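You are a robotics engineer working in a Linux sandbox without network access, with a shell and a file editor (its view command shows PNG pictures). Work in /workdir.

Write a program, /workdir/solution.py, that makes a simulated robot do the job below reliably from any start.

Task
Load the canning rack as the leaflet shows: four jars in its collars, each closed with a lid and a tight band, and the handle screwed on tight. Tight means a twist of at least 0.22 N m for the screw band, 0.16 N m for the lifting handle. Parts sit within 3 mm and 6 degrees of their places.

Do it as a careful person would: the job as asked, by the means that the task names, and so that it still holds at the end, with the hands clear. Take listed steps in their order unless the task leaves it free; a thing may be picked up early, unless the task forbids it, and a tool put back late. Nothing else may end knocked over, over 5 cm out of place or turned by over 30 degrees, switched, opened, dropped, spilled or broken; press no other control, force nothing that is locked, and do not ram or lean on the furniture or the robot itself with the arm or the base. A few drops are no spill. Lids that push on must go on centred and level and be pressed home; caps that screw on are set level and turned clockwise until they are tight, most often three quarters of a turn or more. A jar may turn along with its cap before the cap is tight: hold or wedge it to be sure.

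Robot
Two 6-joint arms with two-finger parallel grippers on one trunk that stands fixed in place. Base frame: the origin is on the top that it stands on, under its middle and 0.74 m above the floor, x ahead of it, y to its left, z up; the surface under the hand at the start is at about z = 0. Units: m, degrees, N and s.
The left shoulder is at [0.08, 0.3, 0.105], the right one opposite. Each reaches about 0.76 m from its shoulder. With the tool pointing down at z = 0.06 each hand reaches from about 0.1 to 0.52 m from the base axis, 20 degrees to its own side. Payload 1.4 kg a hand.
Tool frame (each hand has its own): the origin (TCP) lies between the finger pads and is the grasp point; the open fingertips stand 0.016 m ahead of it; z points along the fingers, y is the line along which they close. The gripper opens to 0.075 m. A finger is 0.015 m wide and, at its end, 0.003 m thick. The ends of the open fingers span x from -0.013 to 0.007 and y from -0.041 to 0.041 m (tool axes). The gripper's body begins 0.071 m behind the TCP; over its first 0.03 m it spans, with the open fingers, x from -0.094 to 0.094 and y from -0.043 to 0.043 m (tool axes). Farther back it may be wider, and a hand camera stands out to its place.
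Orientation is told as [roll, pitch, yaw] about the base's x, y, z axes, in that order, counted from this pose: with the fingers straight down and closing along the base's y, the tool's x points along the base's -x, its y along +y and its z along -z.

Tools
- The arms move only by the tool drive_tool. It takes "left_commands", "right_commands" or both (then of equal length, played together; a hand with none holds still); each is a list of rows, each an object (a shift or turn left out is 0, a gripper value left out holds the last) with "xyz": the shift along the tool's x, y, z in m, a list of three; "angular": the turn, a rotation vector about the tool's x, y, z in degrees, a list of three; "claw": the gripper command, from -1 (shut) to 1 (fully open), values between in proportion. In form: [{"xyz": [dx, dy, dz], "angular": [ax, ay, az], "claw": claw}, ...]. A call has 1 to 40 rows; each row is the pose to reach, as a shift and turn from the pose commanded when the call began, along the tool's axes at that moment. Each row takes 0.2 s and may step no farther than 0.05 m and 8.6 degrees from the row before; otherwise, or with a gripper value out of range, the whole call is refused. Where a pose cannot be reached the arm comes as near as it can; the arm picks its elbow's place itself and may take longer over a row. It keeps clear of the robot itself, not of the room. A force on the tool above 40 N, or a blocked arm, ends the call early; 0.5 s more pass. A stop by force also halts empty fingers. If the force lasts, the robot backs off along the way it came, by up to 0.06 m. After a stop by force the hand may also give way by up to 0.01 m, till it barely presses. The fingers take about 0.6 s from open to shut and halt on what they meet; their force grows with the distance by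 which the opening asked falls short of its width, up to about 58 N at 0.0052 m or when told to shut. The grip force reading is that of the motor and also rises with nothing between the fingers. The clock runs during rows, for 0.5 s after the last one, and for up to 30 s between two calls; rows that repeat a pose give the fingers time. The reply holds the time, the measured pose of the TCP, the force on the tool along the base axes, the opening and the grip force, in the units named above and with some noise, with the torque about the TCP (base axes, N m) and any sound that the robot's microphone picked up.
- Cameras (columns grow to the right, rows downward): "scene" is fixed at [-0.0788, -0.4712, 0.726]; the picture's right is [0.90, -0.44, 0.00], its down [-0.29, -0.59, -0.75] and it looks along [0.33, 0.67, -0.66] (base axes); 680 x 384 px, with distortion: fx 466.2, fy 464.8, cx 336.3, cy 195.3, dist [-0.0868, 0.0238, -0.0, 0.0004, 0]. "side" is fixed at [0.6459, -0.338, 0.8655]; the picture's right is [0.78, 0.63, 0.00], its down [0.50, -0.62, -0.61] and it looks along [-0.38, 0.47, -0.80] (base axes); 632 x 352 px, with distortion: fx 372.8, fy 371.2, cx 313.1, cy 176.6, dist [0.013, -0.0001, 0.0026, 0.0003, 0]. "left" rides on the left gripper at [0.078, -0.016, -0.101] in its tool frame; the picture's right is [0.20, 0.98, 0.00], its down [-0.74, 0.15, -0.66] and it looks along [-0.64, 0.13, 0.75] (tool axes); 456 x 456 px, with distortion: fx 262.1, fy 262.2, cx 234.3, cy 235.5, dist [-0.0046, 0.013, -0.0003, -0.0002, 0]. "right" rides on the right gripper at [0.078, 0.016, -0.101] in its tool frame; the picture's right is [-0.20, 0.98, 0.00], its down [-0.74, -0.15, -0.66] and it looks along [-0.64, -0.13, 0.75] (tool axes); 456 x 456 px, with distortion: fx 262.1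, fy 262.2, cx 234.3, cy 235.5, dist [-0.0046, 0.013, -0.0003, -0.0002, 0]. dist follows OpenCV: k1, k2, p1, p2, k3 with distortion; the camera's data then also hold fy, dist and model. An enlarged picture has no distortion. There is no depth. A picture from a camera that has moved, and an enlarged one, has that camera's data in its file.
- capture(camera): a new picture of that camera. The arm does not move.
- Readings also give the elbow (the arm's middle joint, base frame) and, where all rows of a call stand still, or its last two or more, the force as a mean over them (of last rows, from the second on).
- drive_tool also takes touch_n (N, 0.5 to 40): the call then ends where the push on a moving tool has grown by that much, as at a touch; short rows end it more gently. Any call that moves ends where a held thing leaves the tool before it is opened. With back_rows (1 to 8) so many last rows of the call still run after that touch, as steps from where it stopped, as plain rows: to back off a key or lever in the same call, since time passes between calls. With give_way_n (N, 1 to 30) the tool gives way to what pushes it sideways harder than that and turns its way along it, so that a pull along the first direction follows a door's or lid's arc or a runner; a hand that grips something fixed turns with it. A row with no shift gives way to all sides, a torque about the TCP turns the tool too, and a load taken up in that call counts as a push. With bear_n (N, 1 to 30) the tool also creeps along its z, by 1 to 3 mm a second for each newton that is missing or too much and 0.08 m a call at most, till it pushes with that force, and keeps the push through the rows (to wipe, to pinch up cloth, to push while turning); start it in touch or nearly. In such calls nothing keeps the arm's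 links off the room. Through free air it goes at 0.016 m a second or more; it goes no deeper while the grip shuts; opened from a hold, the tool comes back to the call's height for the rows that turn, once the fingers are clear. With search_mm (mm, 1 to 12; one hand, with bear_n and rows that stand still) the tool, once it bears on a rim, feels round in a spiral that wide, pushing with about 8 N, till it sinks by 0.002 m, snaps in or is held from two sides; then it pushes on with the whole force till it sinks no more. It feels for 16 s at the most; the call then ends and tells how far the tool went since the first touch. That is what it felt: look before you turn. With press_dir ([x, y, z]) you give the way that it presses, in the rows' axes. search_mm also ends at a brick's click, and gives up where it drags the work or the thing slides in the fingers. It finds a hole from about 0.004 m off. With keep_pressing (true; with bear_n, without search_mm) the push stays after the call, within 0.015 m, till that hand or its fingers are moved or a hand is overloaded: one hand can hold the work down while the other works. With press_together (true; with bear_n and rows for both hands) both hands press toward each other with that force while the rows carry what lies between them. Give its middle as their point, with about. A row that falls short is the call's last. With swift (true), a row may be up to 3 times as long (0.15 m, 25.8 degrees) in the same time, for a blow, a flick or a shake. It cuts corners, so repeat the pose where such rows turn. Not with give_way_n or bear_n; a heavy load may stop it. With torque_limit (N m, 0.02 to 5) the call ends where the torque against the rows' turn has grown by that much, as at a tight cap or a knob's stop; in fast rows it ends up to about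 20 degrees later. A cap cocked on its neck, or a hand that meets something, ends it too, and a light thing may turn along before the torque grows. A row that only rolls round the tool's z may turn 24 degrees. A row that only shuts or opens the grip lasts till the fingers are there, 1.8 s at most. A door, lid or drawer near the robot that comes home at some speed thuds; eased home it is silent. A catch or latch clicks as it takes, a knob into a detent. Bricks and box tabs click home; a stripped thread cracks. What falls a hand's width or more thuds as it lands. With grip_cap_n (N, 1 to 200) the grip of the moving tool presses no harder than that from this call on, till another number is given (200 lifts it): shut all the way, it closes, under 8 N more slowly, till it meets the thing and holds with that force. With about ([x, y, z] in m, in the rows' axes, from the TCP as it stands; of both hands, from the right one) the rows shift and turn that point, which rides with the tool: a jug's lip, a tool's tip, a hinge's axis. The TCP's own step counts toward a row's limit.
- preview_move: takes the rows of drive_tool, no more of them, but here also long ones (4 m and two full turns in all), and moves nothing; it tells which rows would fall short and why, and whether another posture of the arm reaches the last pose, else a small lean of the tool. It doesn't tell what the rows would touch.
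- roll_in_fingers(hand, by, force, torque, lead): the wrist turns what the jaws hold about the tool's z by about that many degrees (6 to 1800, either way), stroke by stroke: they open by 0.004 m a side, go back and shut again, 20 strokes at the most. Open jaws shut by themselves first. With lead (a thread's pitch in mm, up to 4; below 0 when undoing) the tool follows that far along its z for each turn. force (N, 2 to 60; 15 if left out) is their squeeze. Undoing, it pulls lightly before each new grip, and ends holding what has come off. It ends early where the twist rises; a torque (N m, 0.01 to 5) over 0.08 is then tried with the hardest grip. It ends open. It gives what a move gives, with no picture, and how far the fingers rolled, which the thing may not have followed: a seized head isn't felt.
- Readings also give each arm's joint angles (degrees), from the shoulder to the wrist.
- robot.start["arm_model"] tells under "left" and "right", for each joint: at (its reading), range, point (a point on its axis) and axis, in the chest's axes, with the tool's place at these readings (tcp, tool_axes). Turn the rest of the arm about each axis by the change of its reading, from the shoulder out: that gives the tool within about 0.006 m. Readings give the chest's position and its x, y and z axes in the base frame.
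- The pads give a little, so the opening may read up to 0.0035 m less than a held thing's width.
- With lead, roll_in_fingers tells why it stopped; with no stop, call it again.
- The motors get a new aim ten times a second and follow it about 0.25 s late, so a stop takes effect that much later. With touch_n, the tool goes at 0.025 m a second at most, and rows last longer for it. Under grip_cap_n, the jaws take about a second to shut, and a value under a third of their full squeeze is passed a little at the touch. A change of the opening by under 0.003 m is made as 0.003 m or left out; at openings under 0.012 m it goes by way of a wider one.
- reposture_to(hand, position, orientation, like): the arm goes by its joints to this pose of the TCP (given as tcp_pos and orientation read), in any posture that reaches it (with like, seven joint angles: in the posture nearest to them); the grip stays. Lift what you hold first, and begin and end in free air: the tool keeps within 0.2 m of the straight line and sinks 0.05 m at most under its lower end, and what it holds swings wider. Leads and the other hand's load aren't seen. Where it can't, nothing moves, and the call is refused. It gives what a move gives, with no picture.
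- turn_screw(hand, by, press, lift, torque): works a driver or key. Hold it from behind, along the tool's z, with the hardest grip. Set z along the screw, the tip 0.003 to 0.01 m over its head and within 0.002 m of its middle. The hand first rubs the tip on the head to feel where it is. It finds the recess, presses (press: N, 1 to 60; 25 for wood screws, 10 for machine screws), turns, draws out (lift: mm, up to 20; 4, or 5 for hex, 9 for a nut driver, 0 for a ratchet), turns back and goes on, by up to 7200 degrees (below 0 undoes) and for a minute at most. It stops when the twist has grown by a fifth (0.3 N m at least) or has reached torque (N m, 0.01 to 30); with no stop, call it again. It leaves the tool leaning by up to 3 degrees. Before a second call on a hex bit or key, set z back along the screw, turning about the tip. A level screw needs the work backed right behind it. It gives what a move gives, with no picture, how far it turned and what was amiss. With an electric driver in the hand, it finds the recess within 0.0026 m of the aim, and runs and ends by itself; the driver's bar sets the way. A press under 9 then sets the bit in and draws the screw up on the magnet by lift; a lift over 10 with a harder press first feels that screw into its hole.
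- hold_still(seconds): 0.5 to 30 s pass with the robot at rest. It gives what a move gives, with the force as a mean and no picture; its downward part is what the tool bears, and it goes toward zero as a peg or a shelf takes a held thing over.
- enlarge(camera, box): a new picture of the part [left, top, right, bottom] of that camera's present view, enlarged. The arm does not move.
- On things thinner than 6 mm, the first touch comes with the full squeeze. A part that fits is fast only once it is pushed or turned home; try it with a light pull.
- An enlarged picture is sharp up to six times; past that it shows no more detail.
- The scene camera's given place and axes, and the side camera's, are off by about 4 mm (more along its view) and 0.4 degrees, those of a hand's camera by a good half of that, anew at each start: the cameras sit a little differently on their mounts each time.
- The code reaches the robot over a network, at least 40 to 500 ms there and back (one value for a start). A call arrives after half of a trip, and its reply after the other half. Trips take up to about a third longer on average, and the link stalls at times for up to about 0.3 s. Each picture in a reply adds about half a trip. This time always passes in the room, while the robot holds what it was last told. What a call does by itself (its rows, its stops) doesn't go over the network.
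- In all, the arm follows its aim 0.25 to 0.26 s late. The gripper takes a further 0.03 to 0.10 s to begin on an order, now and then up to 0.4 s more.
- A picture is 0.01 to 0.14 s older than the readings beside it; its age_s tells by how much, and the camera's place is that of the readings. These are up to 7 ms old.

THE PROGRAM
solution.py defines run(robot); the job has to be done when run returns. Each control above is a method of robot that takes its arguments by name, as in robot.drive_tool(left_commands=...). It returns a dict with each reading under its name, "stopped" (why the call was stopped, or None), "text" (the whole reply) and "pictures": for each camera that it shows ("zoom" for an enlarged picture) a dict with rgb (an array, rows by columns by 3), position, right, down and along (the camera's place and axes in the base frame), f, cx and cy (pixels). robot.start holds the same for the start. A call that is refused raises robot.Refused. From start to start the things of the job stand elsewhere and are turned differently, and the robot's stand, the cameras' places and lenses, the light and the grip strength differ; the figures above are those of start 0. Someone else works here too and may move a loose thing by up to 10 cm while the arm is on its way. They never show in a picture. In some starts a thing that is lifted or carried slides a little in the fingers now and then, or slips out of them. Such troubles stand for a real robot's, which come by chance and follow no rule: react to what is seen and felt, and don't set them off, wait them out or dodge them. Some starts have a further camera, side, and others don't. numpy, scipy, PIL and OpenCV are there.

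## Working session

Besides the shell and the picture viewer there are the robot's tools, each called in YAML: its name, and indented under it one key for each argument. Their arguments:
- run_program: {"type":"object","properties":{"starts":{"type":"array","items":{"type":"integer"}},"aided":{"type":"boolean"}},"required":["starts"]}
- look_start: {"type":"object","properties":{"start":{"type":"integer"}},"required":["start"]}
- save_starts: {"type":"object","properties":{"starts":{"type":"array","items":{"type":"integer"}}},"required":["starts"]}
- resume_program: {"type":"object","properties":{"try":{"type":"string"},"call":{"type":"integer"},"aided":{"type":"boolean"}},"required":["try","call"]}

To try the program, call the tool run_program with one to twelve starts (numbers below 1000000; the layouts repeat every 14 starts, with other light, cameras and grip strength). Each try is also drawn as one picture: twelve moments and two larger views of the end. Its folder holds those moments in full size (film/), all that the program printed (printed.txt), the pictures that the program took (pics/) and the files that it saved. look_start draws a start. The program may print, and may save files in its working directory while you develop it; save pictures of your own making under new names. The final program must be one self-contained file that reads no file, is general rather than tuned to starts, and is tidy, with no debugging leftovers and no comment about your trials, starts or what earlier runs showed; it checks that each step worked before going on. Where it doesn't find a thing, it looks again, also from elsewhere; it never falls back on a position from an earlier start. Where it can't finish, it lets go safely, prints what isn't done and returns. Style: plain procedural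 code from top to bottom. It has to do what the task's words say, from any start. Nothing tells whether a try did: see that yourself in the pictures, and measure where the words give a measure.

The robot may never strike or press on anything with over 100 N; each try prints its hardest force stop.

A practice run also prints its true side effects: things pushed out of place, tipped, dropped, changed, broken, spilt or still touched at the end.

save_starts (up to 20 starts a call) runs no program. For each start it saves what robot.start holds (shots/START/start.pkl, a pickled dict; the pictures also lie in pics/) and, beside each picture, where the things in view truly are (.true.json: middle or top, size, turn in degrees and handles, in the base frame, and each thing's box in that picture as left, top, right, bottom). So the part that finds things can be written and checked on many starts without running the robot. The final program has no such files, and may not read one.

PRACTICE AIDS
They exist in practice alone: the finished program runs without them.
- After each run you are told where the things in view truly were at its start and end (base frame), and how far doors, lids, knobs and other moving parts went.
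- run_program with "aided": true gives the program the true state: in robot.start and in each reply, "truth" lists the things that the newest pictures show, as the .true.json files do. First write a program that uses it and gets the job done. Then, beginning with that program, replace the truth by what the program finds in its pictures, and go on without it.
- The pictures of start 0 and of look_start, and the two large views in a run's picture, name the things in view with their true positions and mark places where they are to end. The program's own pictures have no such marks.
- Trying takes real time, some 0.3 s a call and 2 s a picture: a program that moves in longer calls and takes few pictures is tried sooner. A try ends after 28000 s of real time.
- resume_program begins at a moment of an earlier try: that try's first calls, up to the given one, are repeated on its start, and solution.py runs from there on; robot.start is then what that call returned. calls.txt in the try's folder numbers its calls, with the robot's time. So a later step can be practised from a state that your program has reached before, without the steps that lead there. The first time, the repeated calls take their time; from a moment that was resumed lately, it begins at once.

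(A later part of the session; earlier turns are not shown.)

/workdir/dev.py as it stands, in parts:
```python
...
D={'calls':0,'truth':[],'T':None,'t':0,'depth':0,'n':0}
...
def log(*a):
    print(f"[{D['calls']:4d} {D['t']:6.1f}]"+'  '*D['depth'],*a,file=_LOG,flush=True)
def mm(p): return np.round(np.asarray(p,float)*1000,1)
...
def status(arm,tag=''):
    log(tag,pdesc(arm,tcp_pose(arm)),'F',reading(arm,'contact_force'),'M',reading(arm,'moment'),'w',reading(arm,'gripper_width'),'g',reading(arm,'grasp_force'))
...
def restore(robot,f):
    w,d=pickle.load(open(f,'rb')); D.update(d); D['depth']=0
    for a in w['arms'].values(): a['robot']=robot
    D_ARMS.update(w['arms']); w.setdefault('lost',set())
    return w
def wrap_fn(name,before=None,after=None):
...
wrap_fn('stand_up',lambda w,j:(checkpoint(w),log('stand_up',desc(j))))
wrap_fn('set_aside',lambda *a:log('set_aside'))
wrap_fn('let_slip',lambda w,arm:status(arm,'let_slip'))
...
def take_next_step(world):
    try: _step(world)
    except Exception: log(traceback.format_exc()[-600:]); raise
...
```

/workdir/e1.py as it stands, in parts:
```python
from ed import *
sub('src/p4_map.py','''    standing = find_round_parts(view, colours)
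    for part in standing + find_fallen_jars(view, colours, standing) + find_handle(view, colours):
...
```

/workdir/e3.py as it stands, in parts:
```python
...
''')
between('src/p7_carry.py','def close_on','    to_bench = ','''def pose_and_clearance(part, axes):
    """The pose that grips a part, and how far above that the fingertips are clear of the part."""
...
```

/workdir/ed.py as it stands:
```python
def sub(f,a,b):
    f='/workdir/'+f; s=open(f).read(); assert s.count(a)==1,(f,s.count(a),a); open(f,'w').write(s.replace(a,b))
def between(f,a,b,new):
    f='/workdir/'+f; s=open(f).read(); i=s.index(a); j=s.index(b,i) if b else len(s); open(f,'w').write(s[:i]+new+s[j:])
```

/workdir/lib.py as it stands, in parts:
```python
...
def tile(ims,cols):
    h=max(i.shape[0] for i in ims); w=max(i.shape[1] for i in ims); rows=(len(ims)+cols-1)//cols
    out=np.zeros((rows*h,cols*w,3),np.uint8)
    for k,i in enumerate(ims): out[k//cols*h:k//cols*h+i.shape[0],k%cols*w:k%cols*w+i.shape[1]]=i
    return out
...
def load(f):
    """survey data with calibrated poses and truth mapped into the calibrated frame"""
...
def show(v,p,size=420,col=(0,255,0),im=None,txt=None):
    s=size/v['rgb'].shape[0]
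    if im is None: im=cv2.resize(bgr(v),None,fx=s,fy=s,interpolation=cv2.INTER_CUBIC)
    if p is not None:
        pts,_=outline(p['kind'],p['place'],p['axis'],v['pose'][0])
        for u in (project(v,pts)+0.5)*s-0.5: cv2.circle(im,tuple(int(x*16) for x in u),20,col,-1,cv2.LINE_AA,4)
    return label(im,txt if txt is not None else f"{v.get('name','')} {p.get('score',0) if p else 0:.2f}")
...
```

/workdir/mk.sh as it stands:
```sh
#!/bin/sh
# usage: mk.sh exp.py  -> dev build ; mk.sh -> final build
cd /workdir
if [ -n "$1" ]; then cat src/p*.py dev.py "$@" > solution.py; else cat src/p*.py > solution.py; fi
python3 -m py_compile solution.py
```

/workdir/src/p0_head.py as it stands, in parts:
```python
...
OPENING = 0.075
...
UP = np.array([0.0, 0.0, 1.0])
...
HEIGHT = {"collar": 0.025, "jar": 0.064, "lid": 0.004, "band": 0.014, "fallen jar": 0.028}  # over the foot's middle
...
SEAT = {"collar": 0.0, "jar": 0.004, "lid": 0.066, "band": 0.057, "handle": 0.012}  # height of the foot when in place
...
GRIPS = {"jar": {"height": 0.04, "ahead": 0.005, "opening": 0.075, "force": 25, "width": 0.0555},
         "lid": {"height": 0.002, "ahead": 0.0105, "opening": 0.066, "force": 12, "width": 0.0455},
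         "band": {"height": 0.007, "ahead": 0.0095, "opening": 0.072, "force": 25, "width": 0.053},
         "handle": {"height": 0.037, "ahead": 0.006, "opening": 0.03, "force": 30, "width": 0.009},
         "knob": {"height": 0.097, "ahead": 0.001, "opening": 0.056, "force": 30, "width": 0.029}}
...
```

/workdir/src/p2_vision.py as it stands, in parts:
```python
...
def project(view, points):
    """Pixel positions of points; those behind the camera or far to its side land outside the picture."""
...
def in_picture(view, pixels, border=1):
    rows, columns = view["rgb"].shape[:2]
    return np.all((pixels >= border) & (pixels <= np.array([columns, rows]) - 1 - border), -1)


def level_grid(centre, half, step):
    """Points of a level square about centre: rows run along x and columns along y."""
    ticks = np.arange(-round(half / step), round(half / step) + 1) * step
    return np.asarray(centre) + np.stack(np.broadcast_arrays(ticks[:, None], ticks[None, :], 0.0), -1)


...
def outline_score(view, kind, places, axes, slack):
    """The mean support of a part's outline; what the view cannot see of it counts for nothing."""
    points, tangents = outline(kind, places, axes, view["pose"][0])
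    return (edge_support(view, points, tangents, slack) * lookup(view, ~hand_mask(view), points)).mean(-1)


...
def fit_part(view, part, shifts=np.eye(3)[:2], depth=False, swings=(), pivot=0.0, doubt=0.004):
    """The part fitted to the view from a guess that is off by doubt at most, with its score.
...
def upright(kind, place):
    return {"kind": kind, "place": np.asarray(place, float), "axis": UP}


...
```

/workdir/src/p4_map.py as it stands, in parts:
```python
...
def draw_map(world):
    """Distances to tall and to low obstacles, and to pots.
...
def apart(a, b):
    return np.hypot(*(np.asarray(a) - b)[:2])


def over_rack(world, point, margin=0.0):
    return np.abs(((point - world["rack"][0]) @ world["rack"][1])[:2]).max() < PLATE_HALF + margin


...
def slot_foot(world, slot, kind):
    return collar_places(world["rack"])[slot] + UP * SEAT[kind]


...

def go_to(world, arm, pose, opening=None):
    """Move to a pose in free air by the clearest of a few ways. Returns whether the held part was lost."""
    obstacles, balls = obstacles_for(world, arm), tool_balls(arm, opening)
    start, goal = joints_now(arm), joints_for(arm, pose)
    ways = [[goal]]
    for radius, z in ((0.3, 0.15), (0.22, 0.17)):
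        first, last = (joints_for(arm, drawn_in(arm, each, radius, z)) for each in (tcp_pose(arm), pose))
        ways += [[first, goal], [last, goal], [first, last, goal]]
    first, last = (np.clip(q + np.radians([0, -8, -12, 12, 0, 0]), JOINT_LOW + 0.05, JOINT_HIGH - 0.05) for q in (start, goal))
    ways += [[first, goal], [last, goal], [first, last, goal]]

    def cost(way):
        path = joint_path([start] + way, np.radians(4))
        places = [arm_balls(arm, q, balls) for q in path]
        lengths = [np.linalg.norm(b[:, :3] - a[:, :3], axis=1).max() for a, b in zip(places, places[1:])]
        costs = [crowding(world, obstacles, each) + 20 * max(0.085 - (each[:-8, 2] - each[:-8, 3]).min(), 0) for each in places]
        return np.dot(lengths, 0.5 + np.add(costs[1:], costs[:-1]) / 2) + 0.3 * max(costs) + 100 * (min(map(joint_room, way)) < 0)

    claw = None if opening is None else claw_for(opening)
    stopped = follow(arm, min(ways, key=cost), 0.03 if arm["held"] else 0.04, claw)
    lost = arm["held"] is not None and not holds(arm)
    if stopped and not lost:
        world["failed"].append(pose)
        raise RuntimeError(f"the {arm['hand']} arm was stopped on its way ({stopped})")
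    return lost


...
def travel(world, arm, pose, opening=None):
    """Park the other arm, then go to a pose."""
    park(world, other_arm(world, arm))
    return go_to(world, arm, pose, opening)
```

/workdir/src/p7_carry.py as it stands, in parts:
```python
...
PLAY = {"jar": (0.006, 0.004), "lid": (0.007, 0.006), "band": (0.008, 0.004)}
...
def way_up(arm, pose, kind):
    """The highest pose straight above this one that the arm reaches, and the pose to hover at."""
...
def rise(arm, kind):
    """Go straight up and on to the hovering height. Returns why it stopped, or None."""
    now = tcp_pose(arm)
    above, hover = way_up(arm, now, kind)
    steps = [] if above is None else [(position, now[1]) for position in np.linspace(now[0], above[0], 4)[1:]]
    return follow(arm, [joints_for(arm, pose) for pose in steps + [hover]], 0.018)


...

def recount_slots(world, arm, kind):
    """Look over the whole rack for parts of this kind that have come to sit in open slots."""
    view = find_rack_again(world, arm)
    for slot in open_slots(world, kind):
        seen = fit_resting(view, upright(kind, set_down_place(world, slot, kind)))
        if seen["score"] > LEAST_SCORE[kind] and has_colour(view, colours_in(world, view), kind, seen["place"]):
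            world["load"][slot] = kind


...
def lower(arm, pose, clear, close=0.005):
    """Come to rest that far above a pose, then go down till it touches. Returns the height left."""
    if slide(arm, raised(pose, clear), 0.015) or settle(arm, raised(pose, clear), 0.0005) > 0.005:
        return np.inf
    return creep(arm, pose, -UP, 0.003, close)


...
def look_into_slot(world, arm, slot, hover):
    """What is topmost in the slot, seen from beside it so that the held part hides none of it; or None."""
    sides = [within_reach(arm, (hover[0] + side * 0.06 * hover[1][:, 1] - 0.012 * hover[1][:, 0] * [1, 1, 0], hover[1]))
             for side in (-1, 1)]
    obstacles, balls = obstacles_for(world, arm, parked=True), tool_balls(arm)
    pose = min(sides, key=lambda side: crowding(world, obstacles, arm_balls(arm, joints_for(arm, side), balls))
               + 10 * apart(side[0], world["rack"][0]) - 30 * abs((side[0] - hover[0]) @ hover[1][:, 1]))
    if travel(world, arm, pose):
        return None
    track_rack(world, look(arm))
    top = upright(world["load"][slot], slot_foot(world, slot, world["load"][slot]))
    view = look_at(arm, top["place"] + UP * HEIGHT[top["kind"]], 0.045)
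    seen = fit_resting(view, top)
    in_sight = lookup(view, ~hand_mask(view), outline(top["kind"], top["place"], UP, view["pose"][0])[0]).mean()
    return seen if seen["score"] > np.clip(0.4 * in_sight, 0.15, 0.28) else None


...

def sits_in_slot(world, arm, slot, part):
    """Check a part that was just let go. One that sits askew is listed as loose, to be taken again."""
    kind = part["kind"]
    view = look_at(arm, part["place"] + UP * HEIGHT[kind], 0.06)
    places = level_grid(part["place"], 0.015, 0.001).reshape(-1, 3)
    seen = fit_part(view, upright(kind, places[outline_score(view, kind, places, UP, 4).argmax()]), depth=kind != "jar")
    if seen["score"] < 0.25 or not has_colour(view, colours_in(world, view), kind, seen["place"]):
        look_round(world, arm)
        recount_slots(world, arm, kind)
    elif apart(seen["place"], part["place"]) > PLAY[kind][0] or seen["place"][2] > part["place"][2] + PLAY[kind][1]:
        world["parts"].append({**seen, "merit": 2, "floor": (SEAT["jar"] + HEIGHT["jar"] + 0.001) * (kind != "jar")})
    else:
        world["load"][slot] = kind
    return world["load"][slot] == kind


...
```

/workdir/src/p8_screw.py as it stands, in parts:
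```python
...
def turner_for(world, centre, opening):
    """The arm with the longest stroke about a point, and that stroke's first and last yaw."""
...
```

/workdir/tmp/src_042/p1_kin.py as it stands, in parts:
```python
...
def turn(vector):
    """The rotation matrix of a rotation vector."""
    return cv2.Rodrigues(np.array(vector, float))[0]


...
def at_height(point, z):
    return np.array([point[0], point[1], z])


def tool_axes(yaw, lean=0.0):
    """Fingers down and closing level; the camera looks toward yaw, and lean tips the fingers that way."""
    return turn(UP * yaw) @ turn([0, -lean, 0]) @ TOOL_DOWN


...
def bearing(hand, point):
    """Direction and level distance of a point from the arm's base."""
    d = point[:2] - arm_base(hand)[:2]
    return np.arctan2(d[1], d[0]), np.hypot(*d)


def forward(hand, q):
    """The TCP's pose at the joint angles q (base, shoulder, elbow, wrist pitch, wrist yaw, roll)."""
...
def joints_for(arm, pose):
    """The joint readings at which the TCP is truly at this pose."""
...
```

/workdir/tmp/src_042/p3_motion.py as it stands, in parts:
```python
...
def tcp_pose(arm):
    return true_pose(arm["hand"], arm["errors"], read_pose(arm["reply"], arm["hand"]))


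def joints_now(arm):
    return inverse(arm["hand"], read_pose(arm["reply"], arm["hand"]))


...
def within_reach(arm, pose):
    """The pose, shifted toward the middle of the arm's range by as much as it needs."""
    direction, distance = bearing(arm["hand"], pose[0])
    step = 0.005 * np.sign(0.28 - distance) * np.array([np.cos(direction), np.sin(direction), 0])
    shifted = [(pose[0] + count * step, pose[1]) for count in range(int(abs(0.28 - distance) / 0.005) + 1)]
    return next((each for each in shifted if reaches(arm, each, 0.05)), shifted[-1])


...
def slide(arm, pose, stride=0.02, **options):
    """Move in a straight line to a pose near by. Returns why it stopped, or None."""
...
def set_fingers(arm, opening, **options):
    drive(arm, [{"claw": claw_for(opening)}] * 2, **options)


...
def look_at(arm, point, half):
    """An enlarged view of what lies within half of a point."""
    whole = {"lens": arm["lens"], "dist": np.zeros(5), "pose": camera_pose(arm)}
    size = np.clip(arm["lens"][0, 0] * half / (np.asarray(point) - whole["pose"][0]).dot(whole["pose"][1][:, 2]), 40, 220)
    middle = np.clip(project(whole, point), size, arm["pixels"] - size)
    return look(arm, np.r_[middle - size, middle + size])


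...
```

View /workdir/runs/045_start38/film.png

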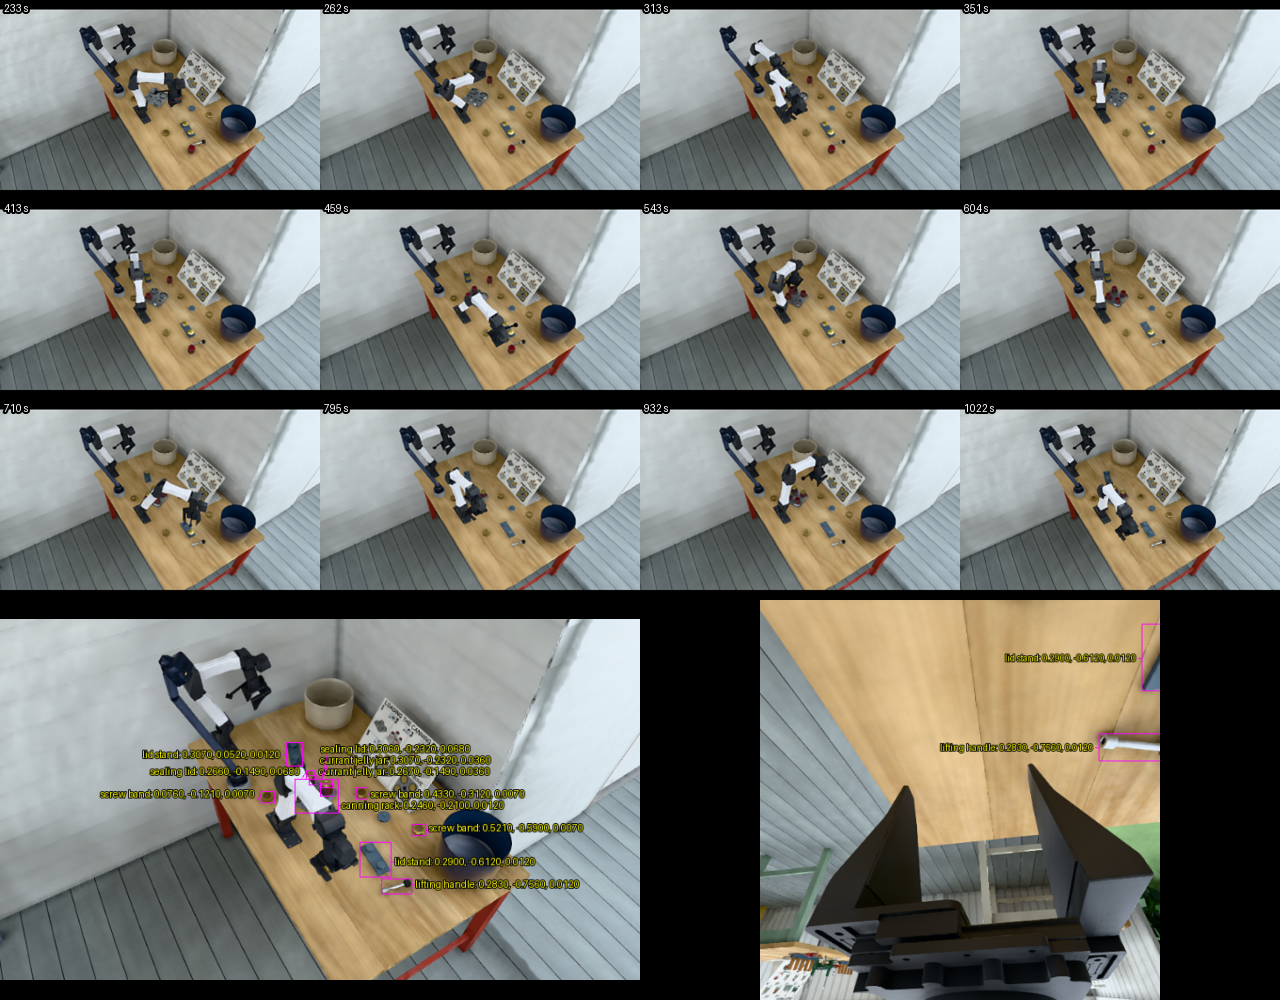

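```bash
cd /workdir && cat t83.py; python3 t83.py
```

```text
import glob,re,pickle,numpy as np
for d in sorted(glob.glob('runs/0[34]*_start*')):
    try: L=open(d+'/log.txt').read().split('\n')
    except: continue
    for i,l in enumerate(L):
        if 'let_slip' in l and 'File' not in l and l.startswith('['):
            er=[x for x in L[:i] if 'errand' in x or 'stand_up' in x or 'shaft_grip' in x]
            kind=er[-1].split(']')[1].split()[:2] if er else '?'
            pu=[x for x in L[:i] if 'fit ' in x][-1:]
            n=int(l[1:5]); 
            fs=[f for f in sorted(glob.glob(d+'/views/*.pkl')) if int(f.split('/')[-1][:4])>n][:6]
            odd=set()
            cks=[f for f in sorted(glob.glob(d+'/ckpt/*.pkl'),key=lambda f:int(f.split('/')[-1][:-4])) if int(f.split('/')[-1][:-4])>n][:1]
            T=[pickle.load(open(f,'rb'))['truth'] for f in fs]+[pickle.load(open(f,'rb'))[1]['truth'] for f in cks]
            for tr in T:
                for t in tr:
                    if t['name'][:3] in('sea','scr','cur') and t['tilt']>7: odd.add((t['name'][:3],t['tilt'],tuple(np.round(t['centre'],2).tolist())))
            print(d[5:],l[:13],kind,re.search(r'let_slip (.*?\])',l).group(1),'since',pu[0][:13] if pu else '',list(odd)[:3])
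030_start5 [ 248  381.9] ['errand', 'lid'] r [174.7 -56.8 118.5] since [ 248  381.9] []
030_start5 [ 328  545.5] ['errand', 'lid'] l [ 134.6 -101.5  124. ] since [ 328  545.5] [('sea', 144, (0.15, -0.09, 0.02))]
030_start5 [ 450  763.9] ['errand', 'lid'] l [ 135.5 -100.8  122.2] since [ 450  763.9] [('sea', 144, (0.15, -0.09, 0.02))]
036_start11 [ 424  678.9] ['errand', 'lid'] l [158.  583.4 116.2] since [ 416  666.6] []
036_start7 [ 301  474.7] ['errand', 'jar'] l [358.1 301.5 107.2] since [ 296  466.4] []
036_start7 [ 315  496.1] ['errand', 'jar'] l [362.8 294.5 119. ] since [ 309  486.7] []
036_start7 [ 621  977.1] ['errand', 'jar'] l [361.8 297.  103.5] since [ 615  967.4] []
036_start7 [ 680 1073.1] ['errand', 'jar'] l [361.2 299.8 135.2] since [ 672 1061.2] [('cur', 90, (0.28, 0.06, 0.12)), ('cur', 89, (0.27, 0.06, 0.12)), ('cur', 90, (0.27, 0.06, 0.12))]
040_start24 [ 104  180.2] ['errand', 'jar'] r [167.8  35.  135. ] since [  96  168.7] [('cur', 180, (0.05, 0.1, 0.03)), ('cur', 177, (0.22, -0.05, 0.11)), ('cur', 90, (0.2, 0.1, 0.03))]
040_start24 [ 123  221.6] ['stand_up', 'fallen'] l [153.5  64.6 153.1] since [ 115  205.2] [('cur', 180, (0.23, -0.21, 0.12)), ('cur', 180, (0.05, 0.1, 0.03)), ('cur', 177, (0.22, -0.05, 0.11))]
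042_start31 [ 103  217.1] ['errand', 'jar'] l [414.2   9.2 104.4] since [  97  205.4] []
042_start31 [ 318  589.5] ['errand', 'lid'] l [312.6 206.6 120.7] since [ 310  574.3] [('sea', 8, (0.31, 0.22, 0.11)), ('sea', 8, (0.32, 0.14, 0.0)), ('sea', 8, (0.3, 0.28, 0.11))]
042_start31 [ 889 1678.9] ['shaft_grip', 'inf'] l [474.4 284.5  92.7] since [ 885 1670.7] []
042_start32 [ 106  227.0] ['errand', 'jar'] l [ 72.2 -61.6 130.6] since [ 102  217.1] []
042_start38 [ 104  228.6] ['errand', 'jar'] r [ 315.6 -463.3  133.5] since [  96  212.7] [('cur', 180, (0.18, -0.19, 0.12)), ('cur', 180, (0.23, -0.22, 0.12)), ('cur', 180, (0.18, -0.19, 0.04))]
042_start38 [ 357  754.8] ['errand', 'band'] r [ 138.9 -553.6  116.6] since [ 349  738.2] [('cur', 180, (0.18, -0.19, 0.04))]
042_start38 [ 688 1466.4] ['errand', 'band'] r [ 241.3 -165.8  119.4] since [ 682 1453.9] [('scr', 180, (0.15, -0.12, 0.01)), ('cur', 180, (0.19, -0.19, 0.04))]
044_start38 [ 566 1264.0] ['errand', 'lid'] r [165.3   0.6  99.3] since [ 557 1247.2] [('scr', 180, (0.35, -0.06, 0.01))]
045_start38 [ 352  775.6] ['errand', 'lid'] r [ 243.1 -196.2  124.2] since [ 347  760.6] [('sea', 145, (0.23, -0.22, 0.02))]
```

```bash
cd /workdir && ls runs/045_start38/pics | sed -n '45,70p' | tr '\n' ' '; ls runs/045_start38/views | tail -62 | head -12; python3 - <<'EOF'
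from lib import *
ims=[]
for f in sorted(glob.glob('runs/045_start38/views/*_note.pkl')):
    n=int(f.split('/')[-1][:4])
    if 353<=n<=470:
        v=pickle.load(open(f,'rb'))
        u=project(v,np.array([.232,-.215,.02]))
        if in_picture(v,u,30) and np.linalg.norm(v['pose'][0]-[.232,-.215,.02])<.3: ims.append(show(v,None,620,txt=str(n)))
print(len(ims)); cv2.imwrite('tmp/a.png',tile(ims[:3],3))
EOF
```

```text
259_right.json 259_right.png 260_zoom.json 260_zoom.png 262_zoom.json 262_zoom.png 271_zoom.json 271_zoom.png 274_right.json 274_right.png 277_zoom.json 277_zoom.png 285_right.json 285_right.png 286_zoom.json 286_zoom.png 289_zoom.json 289_zoom.png 296_zoom.json 296_zoom.png 298_right.json 298_right.png 302_zoom.json 302_zoom.png 317_right.json 317_right.png 0312_fit.pkl
0320_fit.pkl
0322_note.pkl
0325_fit.pkl
0332_fit.pkl
0334_fit.pkl
0342_fit.pkl
0344_note.pkl
0347_fit.pkl
0355_note.pkl
0360_note.pkl
0362_note.pkl
10
```

View /workdir/tmp/a.png

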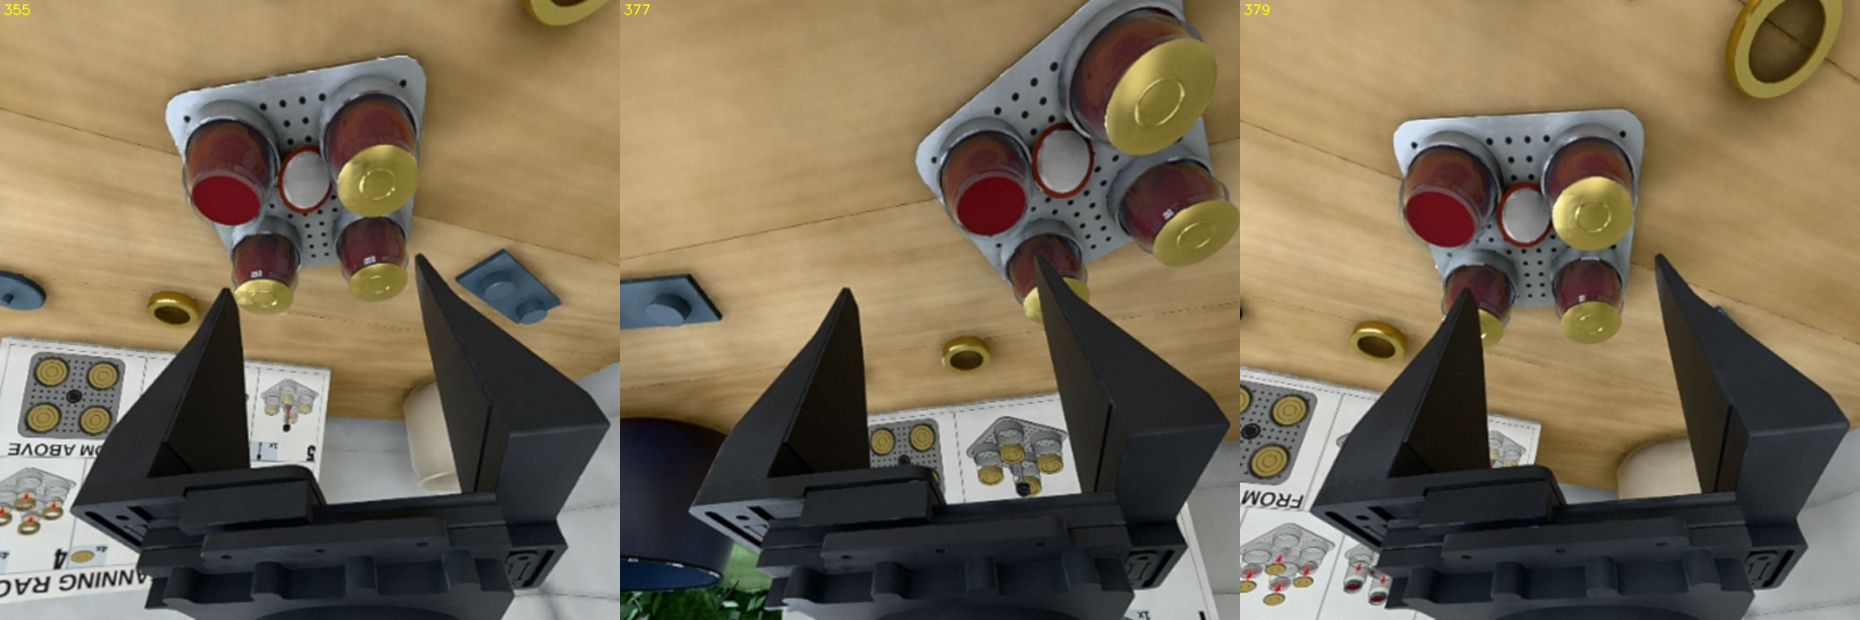

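```bash
cd /workdir && cat t82.py; python3 t82.py 042 | tail -30; grep -nE "errand band|lower to|left |feel_home|put_in_slot|fit lid" runs/042_start31/log.txt | cut -c1-190 | sed -n '40,100p'
```

```text
import pickle,glob,sys,re,numpy as np
pre=sys.argv[1:]
rows=[]
for d in sorted(glob.glob('runs/0*_start*')):
    if not d[5:8] in pre: continue
    L=open(d+'/log.txt').read().split('\n')
    out=[]
    for i,l in enumerate(L):
        if re.search(r'sits (True|False)',l) and 'fit lid' in L[i-1]:
            n=int(L[i-1][1:5]); fs=glob.glob(f'{d}/views/{n:04d}_fit.pkl')
            v=pickle.load(open(fs[0],'rb')); p=v['part']['place']
            def near(n):
                c=[t for t in v['truth'] if t['name'].startswith(n)]
                return min(c,key=lambda t:np.linalg.norm((v['T'][0]+v['T'][1]@np.array(t['centre'])-p)[:2])) if c else None
            j,li=near('curr'),near('seal')
            off=np.array(li['centre'])-j['centre']
            left=[x for x in L[max(i-5,0):i] if ' left ' in x and 'settle' not in x][-1]
            tcpz=float(re.search(r'\[([^\]]*)\] q',left).group(1).split()[2])
            fit=[x for x in L[max(i-12,0):i-2] if 'fit lid' in x][-1]
            m=re.search(r'fit lid@\[(.*?)\].*err \[(.*?)\] tilt (\d+)',fit); truez=float(m.group(1).split()[2])-float(m.group(2).split()[2])
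            held=[x for x in L[max(i-12,0):i] if 'held [' in x][-1]; hz=float(re.search(r'\[([^\]]*)\]$',held).group(1).split()[2])
            rows.append((np.hypot(*off[:2])*1000,li['tilt'],tcpz,hz,int(m.group(3))))
            out.append(f"{l.split()[-1][0]} off {np.hypot(*off[:2])*1000:.0f} t{li['tilt']} z{tcpz:.0f} h{hz:.0f} t0 {m.group(3)}")
    fs=sorted(glob.glob(d+'/views/*.pkl')); v=pickle.load(open(fs[-1],'rb'))
    print(d[5:],' | '.join(out),'END',[(t['name'][1],t['tilt']) for t in v['truth'] if t['name'][:3] in('sea','scr','cur','lif') and t['tilt']>0])
R=np.array(rows); print(len(R),(R[:,0]>2.5).mean(),(R[:,1]>2).mean())
042_start28 T off 0 t0 z79 h13 t0 1 | T off 1 t0 z84 h14 t0 1 | T off 1 t0 z78 h12 t0 1 | T off 0 t0 z84 h10 t0 1 END []
042_start29 T off 0 t0 z82 h11 t0 0 | T off 0 t0 z82 h12 t0 1 | T off 0 t0 z82 h11 t0 1 | T off 1 t0 z82 h12 t0 0 END []
042_start30 T off 1 t0 z78 h12 t0 1 | T off 1 t0 z84 h11 t0 1 | T off 0 t0 z82 h12 t0 1 | T off 1 t0 z82 h11 t0 0 END []
042_start31 T off 0 t0 z78 h11 t0 0 | T off 1 t0 z84 h11 t0 0 | F off 8 t9 z84 h10 t0 1 | T off 4 t5 z84 h10 t0 9 | T off 3 t5 z84 h20 t0 8 END []
042_start32 T off 0 t0 z78 h13 t0 1 | T off 1 t0 z82 h12 t0 0 | T off 0 t0 z82 h11 t0 1 | T off 0 t0 z77 h12 t0 1 END []
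042_start33 T off 1 t0 z84 h12 t0 1 | T off 0 t0 z83 h15 t0 0 | T off 1 t0 z84 h14 t0 0 | T off 0 t0 z84 h10 t0 2 END []
042_start34 T off 1 t0 z84 h14 t0 0 | T off 1 t0 z84 h11 t0 0 | T off 1 t0 z84 h11 t0 1 | T off 0 t0 z84 h11 t0 1 END []
042_start36 T off 1 t0 z84 h13 t0 2 | T off 0 t0 z85 h13 t0 1 | T off 0 t0 z84 h13 t0 0 | T off 1 t0 z85 h11 t0 0 END []
042_start37 T off 1 t0 z78 h11 t0 1 | T off 1 t0 z82 h11 t0 0 | T off 0 t0 z83 h10 t0 1 | T off 1 t0 z82 h12 t0 1 END []
042_start38 T off 2 t0 z84 h13 t0 1 | T off 1 t0 z84 h13 t0 0 | T off 5 t6 z84 h14 t0 2 | T off 3 t4 z84 h13 t0 1 END [('u', 180), ('i', 86), ('c', 2)]
042_start39 T off 1 t0 z78 h11 t0 0 | T off 1 t0 z82 h12 t0 1 | T off 0 t0 z82 h13 t0 0 | T off 1 t0 z78 h12 t0 0 END []
042_start40 T off 0 t0 z78 h13 t0 0 | T off 1 t0 z77 h13 t0 1 | T off 1 t0 z85 h13 t0 1 | T off 1 t0 z79 h13 t0 0 END []
49 0.10204081632653061 0.10204081632653061
141:[ 276  523.7]   left 8.0 l [287.8 198.1  84. ] q [-24.   7. 107.  68.   2.   4.] lean 0 F [-1.7, 0.1, -0.4] M [-0.01, 0.0, 0.01] w 0.0456 g 14.7
142:[ 279  526.7]     fit lid@[297.5 192.5  68.3] sc 0.46 err [ 1.  -0.5  1.3] tilt 9 yaw -144.0 moved [ 0.3 -0.3  2.3]
144:[ 279  526.7] put_in_slot False
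147:[ 283  534.5]   fit lid@[294.1 194.1  71.6] sc 0.46 err [-2.4  1.1  4.6] tilt 9 yaw -144.0 moved [-3.4  1.6  3.3]
152:[ 294  549.7]     fit lid@[295.6 197.1  98.8] sc 0.54 ax [-0.267, 0.121, 0.956] err [ 2.7  0.4 -2.3] tilt 9 yaw -144.0 moved [ 1.1  1.1 -0.1]
153:[ 294  549.7]     fit lid@[293.1 197.1 101.3] sc 0.55 ax [-0.141, 0.065, 0.988] err [0.5 0.4 0.3] tilt 9 yaw -144.0 moved [ 0.8  0.3 -1.5]
154:[ 294  549.7]     fit lid@[288.2 198.2 108.7] sc 0.44 err [-4.2  1.3  7.7] tilt 9 yaw -144.0 moved [-2.2  0.4  3.8]
156:[ 295  552.0]   lower to l [291.7 197.   75.6] q [-24.   8. 108.  66.   2.   4.] lean 0
157:[ 302  561.4]   left 8.4 l [290.5 197.1  84. ] q [-24.   8. 106.  68.   2.   4.] lean 0 F [-1.4, 0.0, -1.4] M [-0.02, -0.02, -0.01] w 0.0456 g 13.3
158:[ 305  564.5]     fit lid@[291.1 197.   70.7] sc 0.58 err [-2.3  1.1  3.7] tilt 5 yaw -145.0 moved [-2.4  0.5  4.7]
160:[ 305  564.5] put_in_slot True
163:[ 310  574.3]   fit lid@[ 276.6 -113.1   24.6] sc 0.73 err [0.4 1.2 0.6] tilt 0 yaw -102.0 moved [-0.  -0.6  0.6]
165:[ 318  589.5]      STOP {} stopped in row 11 (left hand): the held thing left the tool; the commanded pose is now the measured one
170:[ 323  596.3] put_in_slot False
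174:[ 352  662.2]   fit lid@[320.3 141.1  -6. ] sc 0.26 err [ 2.4 -5.1 -9. ] tilt 8 yaw -136.0 moved [ 0.6 -4.7 -6. ]
179:[ 389  738.4]   fit lid@[320.4 142.2  -5.5] sc 0.24 err [ 2.5 -4.  -8.5] tilt 8 yaw -136.0 moved [ 1.1 -4.3 -5.5]
184:[ 420  803.3]   fit lid@[319.1 146.8   2.9] sc 0.51 err [ 1.1  0.6 -0.1] tilt 8 yaw -136.0 moved [-0.5 -0.4  2.9]
189:[ 430  818.0]     fit lid@[302.7 286.6 104.6] sc 0.43 ax [0.032, -0.002, 0.999] err [ 2.5  0.6 -3.4] tilt 8 yaw -108.0 moved [ 1.   0.7 -3.2]
190:[ 430  818.0]     fit lid@[302.5 286.7 104.7] sc 0.44 ax [0.045, -0.002, 0.999] err [ 2.3  0.7 -3.3] tilt 8 yaw -108.0 moved [ 2.9  0.5 -5. ]
191:[ 430  818.0]     fit lid@[304.1 287.1 102.2] sc 0.47 err [ 3.8  1.1 -5.8] tilt 8 yaw -108.0 moved [ 2.4  1.1 -3.6]
193:[ 431  820.2]   lower to l [299.7 284.9  85.6] q [ -4.   5. 109.  68.   2.   3.] lean 0
194:[ 436  826.7]   left -2.0 l [300.  285.2  83.6] q [ -4.   5. 109.  67.   2.   3.] lean 0 F [1.7, 0.2, 4.9] M [0.05, -0.02, 0.02] w 0.0452 g 13.5
195:[ 439  829.8]     fit lid@[299.7 288.8  65.8] sc 0.61 err [-0.6  0.8 -1.2] tilt 5 yaw -110.0 moved [-0.4 -0.2 -0.2]
197:[ 439  829.8] put_in_slot True
199:[ 439  829.8] errand band [464.8 547.9  -0. ] l [457.8 550.   17.1] q [37. 33. 89. 36. 30. 52.] lean 36 slot None cpu 4.2
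203:[ 453  862.3]   lower to l [235.6  65.8  17.1] q [-53. -10. 144.  11.   2.   4.] lean 36
204:[ 459  871.5]   left -0.0 l [235.5  65.4  17. ] q [-53. -10. 144.  11.   2.   4.] lean 36 F [-0.7, 1.8, -0.6] M [-0.02, 0.0, -0.05] w 0.0521 g 24.9
206:[ 462  875.7] errand band [264.2 444.7   0. ] l [264.2 444.7  16.5] q [ 34.  11. 118.  52.   1.   3.] lean 0 slot 0 cpu 4.7
210:[ 475  903.0]   fit lid@[299.3 288.7  66. ] sc 0.50 err [-0.9  0.7 -1. ] tilt 5 yaw -110.0 moved [-1.6  1.1  0. ]
216:[ 478  908.6]   lower to l [298.9 288.1  78.2] q [ -4.   5. 111.  66.   2.   4.] lean 0
217:[ 482  914.3]   left 0.8 l [298.5 287.6  79. ] q [ -4.   5. 111.  66.   2.   4.] lean 0 F [-0.3, 0.6, 0.9] M [0.0, 0.02, -0.02] w 0.0524 g 24.6
220:[ 485  917.5] put_in_slot False
222:[ 485  917.5] errand band [296.  286.4  68.2] l [296.  286.4  85. ] q [ -4.   4. 110.  67.   2.   4.] lean 0 slot 0 cpu 4.8
226:[ 499  940.5]   fit lid@[300.9 288.8  66. ] sc 0.53 err [ 0.6  0.8 -1. ] tilt 3 yaw -111.0 moved [1.2 1.  0. ]
233:[ 504  946.4]   fit lid@[298.7 290.1  66. ] sc 0.66 err [-1.6  2.1 -1. ] tilt 3 yaw -111.0 moved [0.  0.4 0. ]
239:[ 507  951.8]   lower to l [297.9 289.6  84.1] q [ -3.  13. 102.  75.   2.   4.] lean 9
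240:[ 511  957.6]   left 1.2 l [296.4 288.8  85.3] q [ -3.  13. 102.  76.   2.   4.] lean 9 F [-0.6, 0.8, 0.7] M [-0.05, -0.01, -0.03] w 0.0521 g 25.3
243:[ 514  960.7] put_in_slot False
245:[ 514  960.7] errand band [294.2 289.3  68.6] l [294.2 289.3  85.1] q [ -3.   3. 110.  67.   2.   4.] lean 0 slot 0 cpu 4.1
249:[ 525  979.2]   fit lid@[299.6 289.7  66. ] sc 0.48 err [-0.7  0.7 -1. ] tilt 4 yaw -111.0 moved [-1.2  1.8  0. ]
256:[ 530  985.1]   fit lid@[298.5 290.8  66. ] sc 0.54 err [-1.8  1.8 -1. ] tilt 4 yaw -111.0 moved [-0.1  0.7  0. ]
262:[ 533  990.5]   lower to l [296.3 290.2  83. ] q [ -3.  12. 103.  75.   2.   4.] lean 9
263:[ 541 1001.6]   left 2.7 l [295.9 290.1  85.7] q [ -3.  12. 103.  75.   2.   4.] lean 9 F [-2.3, -0.5, -0.6] M [-0.04, 0.01, 0.02] w 0.0517 g 24.5
266:[ 544 1004.7] put_in_slot False
268:[ 544 1004.7] errand band [298.3 289.8  66.2] l [298.3 289.8  85. ] q [ -3.   4. 109.  67.   2.   4.] lean 0 slot 0 cpu 4.0
272:[ 557 1025.3]   fit lid@[301.1 290.1  66. ] sc 0.44 err [ 0.8  1.1 -1. ] tilt 5 yaw -113.0 moved [-2.2  2.5  0. ]
279:[ 562 1031.2]   fit lid@[298.7 291.2  66. ] sc 0.53 err [-1.5  2.2 -1. ] tilt 5 yaw -113.0 moved [-3.1  3.6  0. ]
285:[ 565 1036.7]   lower to l [298.3 290.4  83.2] q [ -3.  11. 104.  73.   1.   4.] lean 7
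286:[ 573 1047.9]   left 3.0 l [297.5 289.   86.2] q [ -3.  11. 104.  74.   2.   4.] lean 7 F [0.2, 0.1, 1.1] M [-0.05, -0.01, 0.02] w 0.0521 g 21.5
289:[ 576 1051.0] put_in_slot False
291:[ 576 1051.0] errand band [296.6 290.1  67. ] l [296.6 290.1  85. ] q [ -3.   4. 110.  67.   2.   4.] lean 0 slot 0 cpu 4.2
295:[ 588 1070.7]   fit lid@[300.5 290.1  66. ] sc 0.53 err [ 0.2  2.1 -1. ] tilt 5 yaw -113.0 moved [-0.4  1.8  0. ]
301:[ 591 1076.4]   lower to l [300.6 290.   82.8] q [ -3.   5. 109.  67.   2.   4.] lean 0
302:[ 595 1082.3]   left 1.6 l [301.6 288.5  84.4] q [ -4.   5. 109.  67.   1.   4.] lean 0 F [-0.8, 0.6, 0.6] M [-0.04, 0.0, -0.01] w 0.0521 g 25.6
305:[ 598 1085.3] put_in_slot True
307:[ 598 1085.3]   turner left [ 122.2 -122.8]
309:[ 601 1092.9]   lower to l [302.4 287.2  80. ] q [   5.   -9.  123.   67.    1. -113.] lean 0
310:[ 604 1097.5]   left -2.3 l [302.1 288.6  77.7] q [   6.   -9.  124.   67.    2. -113.] lean 0 F [0.2, -0.7, 0.4] M [0.03, 0.06, 0.01] w 0.0692 g 0.0
324:[ 642 1183.0] errand band [148.   25.6   0. ] l [148.   25.6  16.5] q [-72.  18. 108.  54.   2.   5.] lean 0 slot 3 cpu 3.4
328:[ 657 1211.9]   fit lid@[294.1 193.9  66. ] sc 0.54 err [ 0.7 -1.  -1. ] tilt 5 yaw -146.0 moved [0.1 0.1 0. ]
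334:[ 660 1217.4]   lower to l [293.3 193.7  78.7] q [-25.   8. 106.  66.   2.   3.] lean 0
```

```bash
cd /workdir && cat > e4.py <<'EOF'
from ed import *
between('src/p7_carry.py','def sits_in_slot','    if seen["score"] < 0.25 or not has','''def centre_lid(world, lid, seat):
    """Push a lid that rests on the rim into the jar's mouth, by closing a hand round the neck. Returns that arm."""
    centre = seat + UP * 0.012
    arm, first, last = turner_for(world, centre, OPENING)
    axes = max(map(tool_axes, np.linspace(first, last, 40)), key=lambda axes: abs(axes[:, 1] @ (lid["place"] - seat)))
    above, hover = way_up(arm, (centre, axes), "lid")
    travel(world, arm, hover, OPENING)
    if not slide(arm, above or hover) and lower(arm, (centre, axes), 0.018) < 0.003:
        set_fingers(arm, 0, grip_cap_n=GRIPS["lid"]["force"])
        set_fingers(arm, OPENING)
    rise(arm, "lid")
    return arm


def sits_in_slot(world, arm, slot, part, nudges=2):
    """Check a part that was just let go. One that sits askew is listed as loose, to be taken again."""
    kind = part["kind"]
    view = look_at(arm, part["place"] + UP * HEIGHT[kind], 0.06)
    places = level_grid(part["place"], 0.015, 0.001).reshape(-1, 3)
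    seen = fit_part(view, upright(kind, places[outline_score(view, kind, places, UP, 4).argmax()]), depth=kind != "jar")
''')
sub('src/p7_carry.py','''        recount_slots(world, arm, kind)
    elif apart(seen["place"], part["place"]) > PLAY''','''        recount_slots(world, arm, kind)
    elif kind == "lid" and nudges and 0.0018 < apart(seen["place"], part["place"]) < 0.012:
        return sits_in_slot(world, centre_lid(world, seen, part["place"]), slot, part, nudges - 1)
    elif apart(seen["place"], part["place"]) > PLAY''')
sub('src/p7_carry.py','''               + 10 * apart(side[0], world["rack"][0]) - 30''','''               - 10 * apart(side[0], world["rack"][0]) - 30''')
sub('src/p4_map.py','''def go_to(world, arm, pose, opening=None):''','''def ways_round_rack(world, arm, pose):
    """Two lists of poses that lead round the rack to a pose, one on either side of it."""
    centre, heading = at_height(world["rack"][0], pose[0][2]), bearing(arm["hand"], pose[0])[0]
    first, last = (np.arctan2(*(each[0] - centre)[1::-1]) for each in (tcp_pose(arm), pose))
    for sweep in (last - first) % (2 * np.pi) - np.array([0, 2 * np.pi]):
        points = [centre + turn(UP * angle) @ [0.15, 0, 0] for angle in first + np.linspace(0, sweep, int(abs(sweep) / 0.6) + 2)[1:-1]]
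        yield [within_reach(arm, (point, turn(UP * (bearing(arm["hand"], point)[0] - heading)) @ pose[1])) for point in points]


def go_to(world, arm, pose, opening=None):''')
sub('src/p4_map.py','''    ways += [[first, goal], [last, goal], [first, last, goal]]

    def cost(way):''','''    ways += [[first, goal], [last, goal], [first, last, goal]]
    if arm["held"]:
        ways += [[joints_for(arm, each) for each in way + [pose]] for way in ways_round_rack(world, arm, pose)]

    def cost(way):''')
sub('src/p4_map.py','''        return np.dot(lengths, 0.5 + np.add(costs[1:], costs[:-1]) / 2) + 0.3''','''        # Nothing can be got out from between the jars, so a load had better not pass over them.
        risks = [2 * bool(arm["held"] and over_rack(world, each[-10, :3], 0.025)) for each in places[1:]]
        return np.dot(lengths, 0.5 + np.add(costs[1:], costs[:-1]) / 2 + risks) + 0.3''')
sub('dev.py',"wrap_fn('set_aside',","wrap_fn('centre_lid',lambda w,l,s:log('centre_lid',mm(l['place']-s)),lambda r,*a:status(r,'centred'))\nwrap_fn('set_aside',")
EOF
python3 e4.py && grep -n "CKPT" runs/042_start31/log.txt | head -20; cat t73.py | head -40
```

```text
27:[  91  184.2] CKPT 91 ['collar', 'collar', 'collar', 'collar']
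33:[ 106  220.5] CKPT 106 ['collar', 'collar', 'collar', 'collar']
49:[ 131  265.2] CKPT 131 ['jar', 'collar', 'collar', 'collar']
65:[ 155  312.2] CKPT 155 ['jar', 'collar', 'jar', 'collar']
81:[ 183  362.9] CKPT 183 ['jar', 'collar', 'jar', 'jar']
97:[ 207  404.9] CKPT 207 ['jar', 'jar', 'jar', 'jar']
113:[ 233  448.0] CKPT 233 ['jar', 'lid', 'jar', 'jar']
129:[ 257  489.6] CKPT 257 ['jar', 'lid', 'lid', 'jar']
145:[ 279  526.7] CKPT 279 ['jar', 'lid', 'lid', 'jar']
161:[ 305  564.5] CKPT 305 ['jar', 'lid', 'lid', 'lid']
172:[ 347  648.9] CKPT 347 ['jar', 'lid', 'lid', 'lid']
177:[ 384  724.6] CKPT 384 ['jar', 'lid', 'lid', 'lid']
182:[ 415  790.6] CKPT 415 ['jar', 'lid', 'lid', 'lid']
198:[ 439  829.8] CKPT 439 ['lid', 'lid', 'lid', 'lid']
205:[ 462  875.7] CKPT 462 ['lid', 'lid', 'lid', 'lid']
221:[ 485  917.5] CKPT 485 ['lid', 'lid', 'lid', 'lid']
244:[ 514  960.7] CKPT 514 ['lid', 'lid', 'lid', 'lid']
267:[ 544 1004.7] CKPT 544 ['lid', 'lid', 'lid', 'lid']
290:[ 576 1051.0] CKPT 576 ['lid', 'lid', 'lid', 'lid']
306:[ 598 1085.3] CKPT 598 ['band', 'lid', 'lid', 'lid']
from lib import *
from PIL import Image
def mapimg(w,marks=(),s=2):
    im=np.zeros(w['bare'].shape+(3,),np.uint8); im[w['bare']]=(90,140,180); im[w['to_low']<=0]=(200,200,200); im[w['to_tall']<=0]=(0,0,200)
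    im=cv2.resize(im,None,fx=s,fy=s,interpolation=cv2.INTER_NEAREST)
    def px(p): c=((np.array(p[:2])-MAP_GRID[0,0,:2])/MAP_STEP+0.5)*s; return int(c[1]),int(c[0])
    for p in w['parts']: cv2.circle(im,px(middle_of(p)),5*s,(0,255,0),1)
    for h in HANDS: cv2.circle(im,px(arm_base(h)),8*s,(255,0,0),1)
    for p in marks: cv2.circle(im,px(p),3,(255,0,255),-1)
    return np.ascontiguousarray(im[::-1,::-1])
if __name__=='__main__':
    w,D=pickle.load(open('runs/040_start22/ckpt/502.pkl','rb'))
    a=mapimg(w,[(0.504,-0.213),(0.6,-0.29)])
    w2,D=pickle.load(open(sorted(glob.glob('runs/040_start24/ckpt/*.pkl'))[0],'rb'))
    b=mapimg(w2,[(0.008,0.397)])
    ims=[a,b]+[cv2.resize(cv2.imread(f),(842,476)) for f in('shots/22/pics/000_scene.png','shots/24/pics/000_scene.png')]
    cv2.imwrite('tmp/a.png',tile(ims,2))
    for s in (22,24):
        for t in json.load(open(f'shots/{s}/pics/000_scene.true.json')):
            if not any(k in t['name'] for k in('jar','lid','band')): print(s,t['name'],t['centre'],t.get('size'),t.get('yaw'))
```

```bash
cd /workdir && cat > e5.py <<'EOF'
from ed import *
sub('src/p7_carry.py','''               - 10 * apart(side[0], world["rack"][0]) - 30''','''               - 4 * apart(side[0], world["rack"][0]) - 30''')
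sub('dev.py',"wrap_fn('set_aside',","""def before_follow(arm,corners,stride=0.04,*a,**k):
    if arm['held'] and stride==0.03 and 'W' in D_ARMS:
        rk=D_ARMS['W']['rack']; log('carry',[np.round((forward(arm['hand'],q)[0]-rk[0])@rk[1]*1000)[:2].tolist() for q in [joints_now(arm)]+list(corners)])
wrap_fn('follow',before_follow)
wrap_fn('go_to',lambda w,*a:D_ARMS.update(W=w))
wrap_fn('set_aside',""")
EOF
python3 e5.py; cat > exp.py <<'EOF'
def main(robot):
    w=restore(robot,'/workdir/runs/042_start31/ckpt/439.pkl'); draw_map(w)
    arm=w['arms']['left']
    for slot in (0,3):
        pose=(slot_foot(w,slot,'lid')+UP*0.012,tool_axes(bearing('left',slot_foot(w,slot,'lid'))[0]))
        hover=way_up(arm,pose,'lid')[1]
        w['load'][slot]='jar'
        below=look_into_slot(w,arm,slot,hover); travel(w,arm,hover,0.062)
        sits_in_slot(w,arm,slot,upright('lid',at_height(below['place'],SEAT['lid'])))
        log([(t['name'][:3],t['centre'],t['tilt']) for t in D['truth'] if t['name'][:3] in('sea','cur')])
    while len(w['tight'])<2 and D['t']<1500: take_next_step(w)
EOF
./mk.sh exp.py
```

```text
(no output)
```

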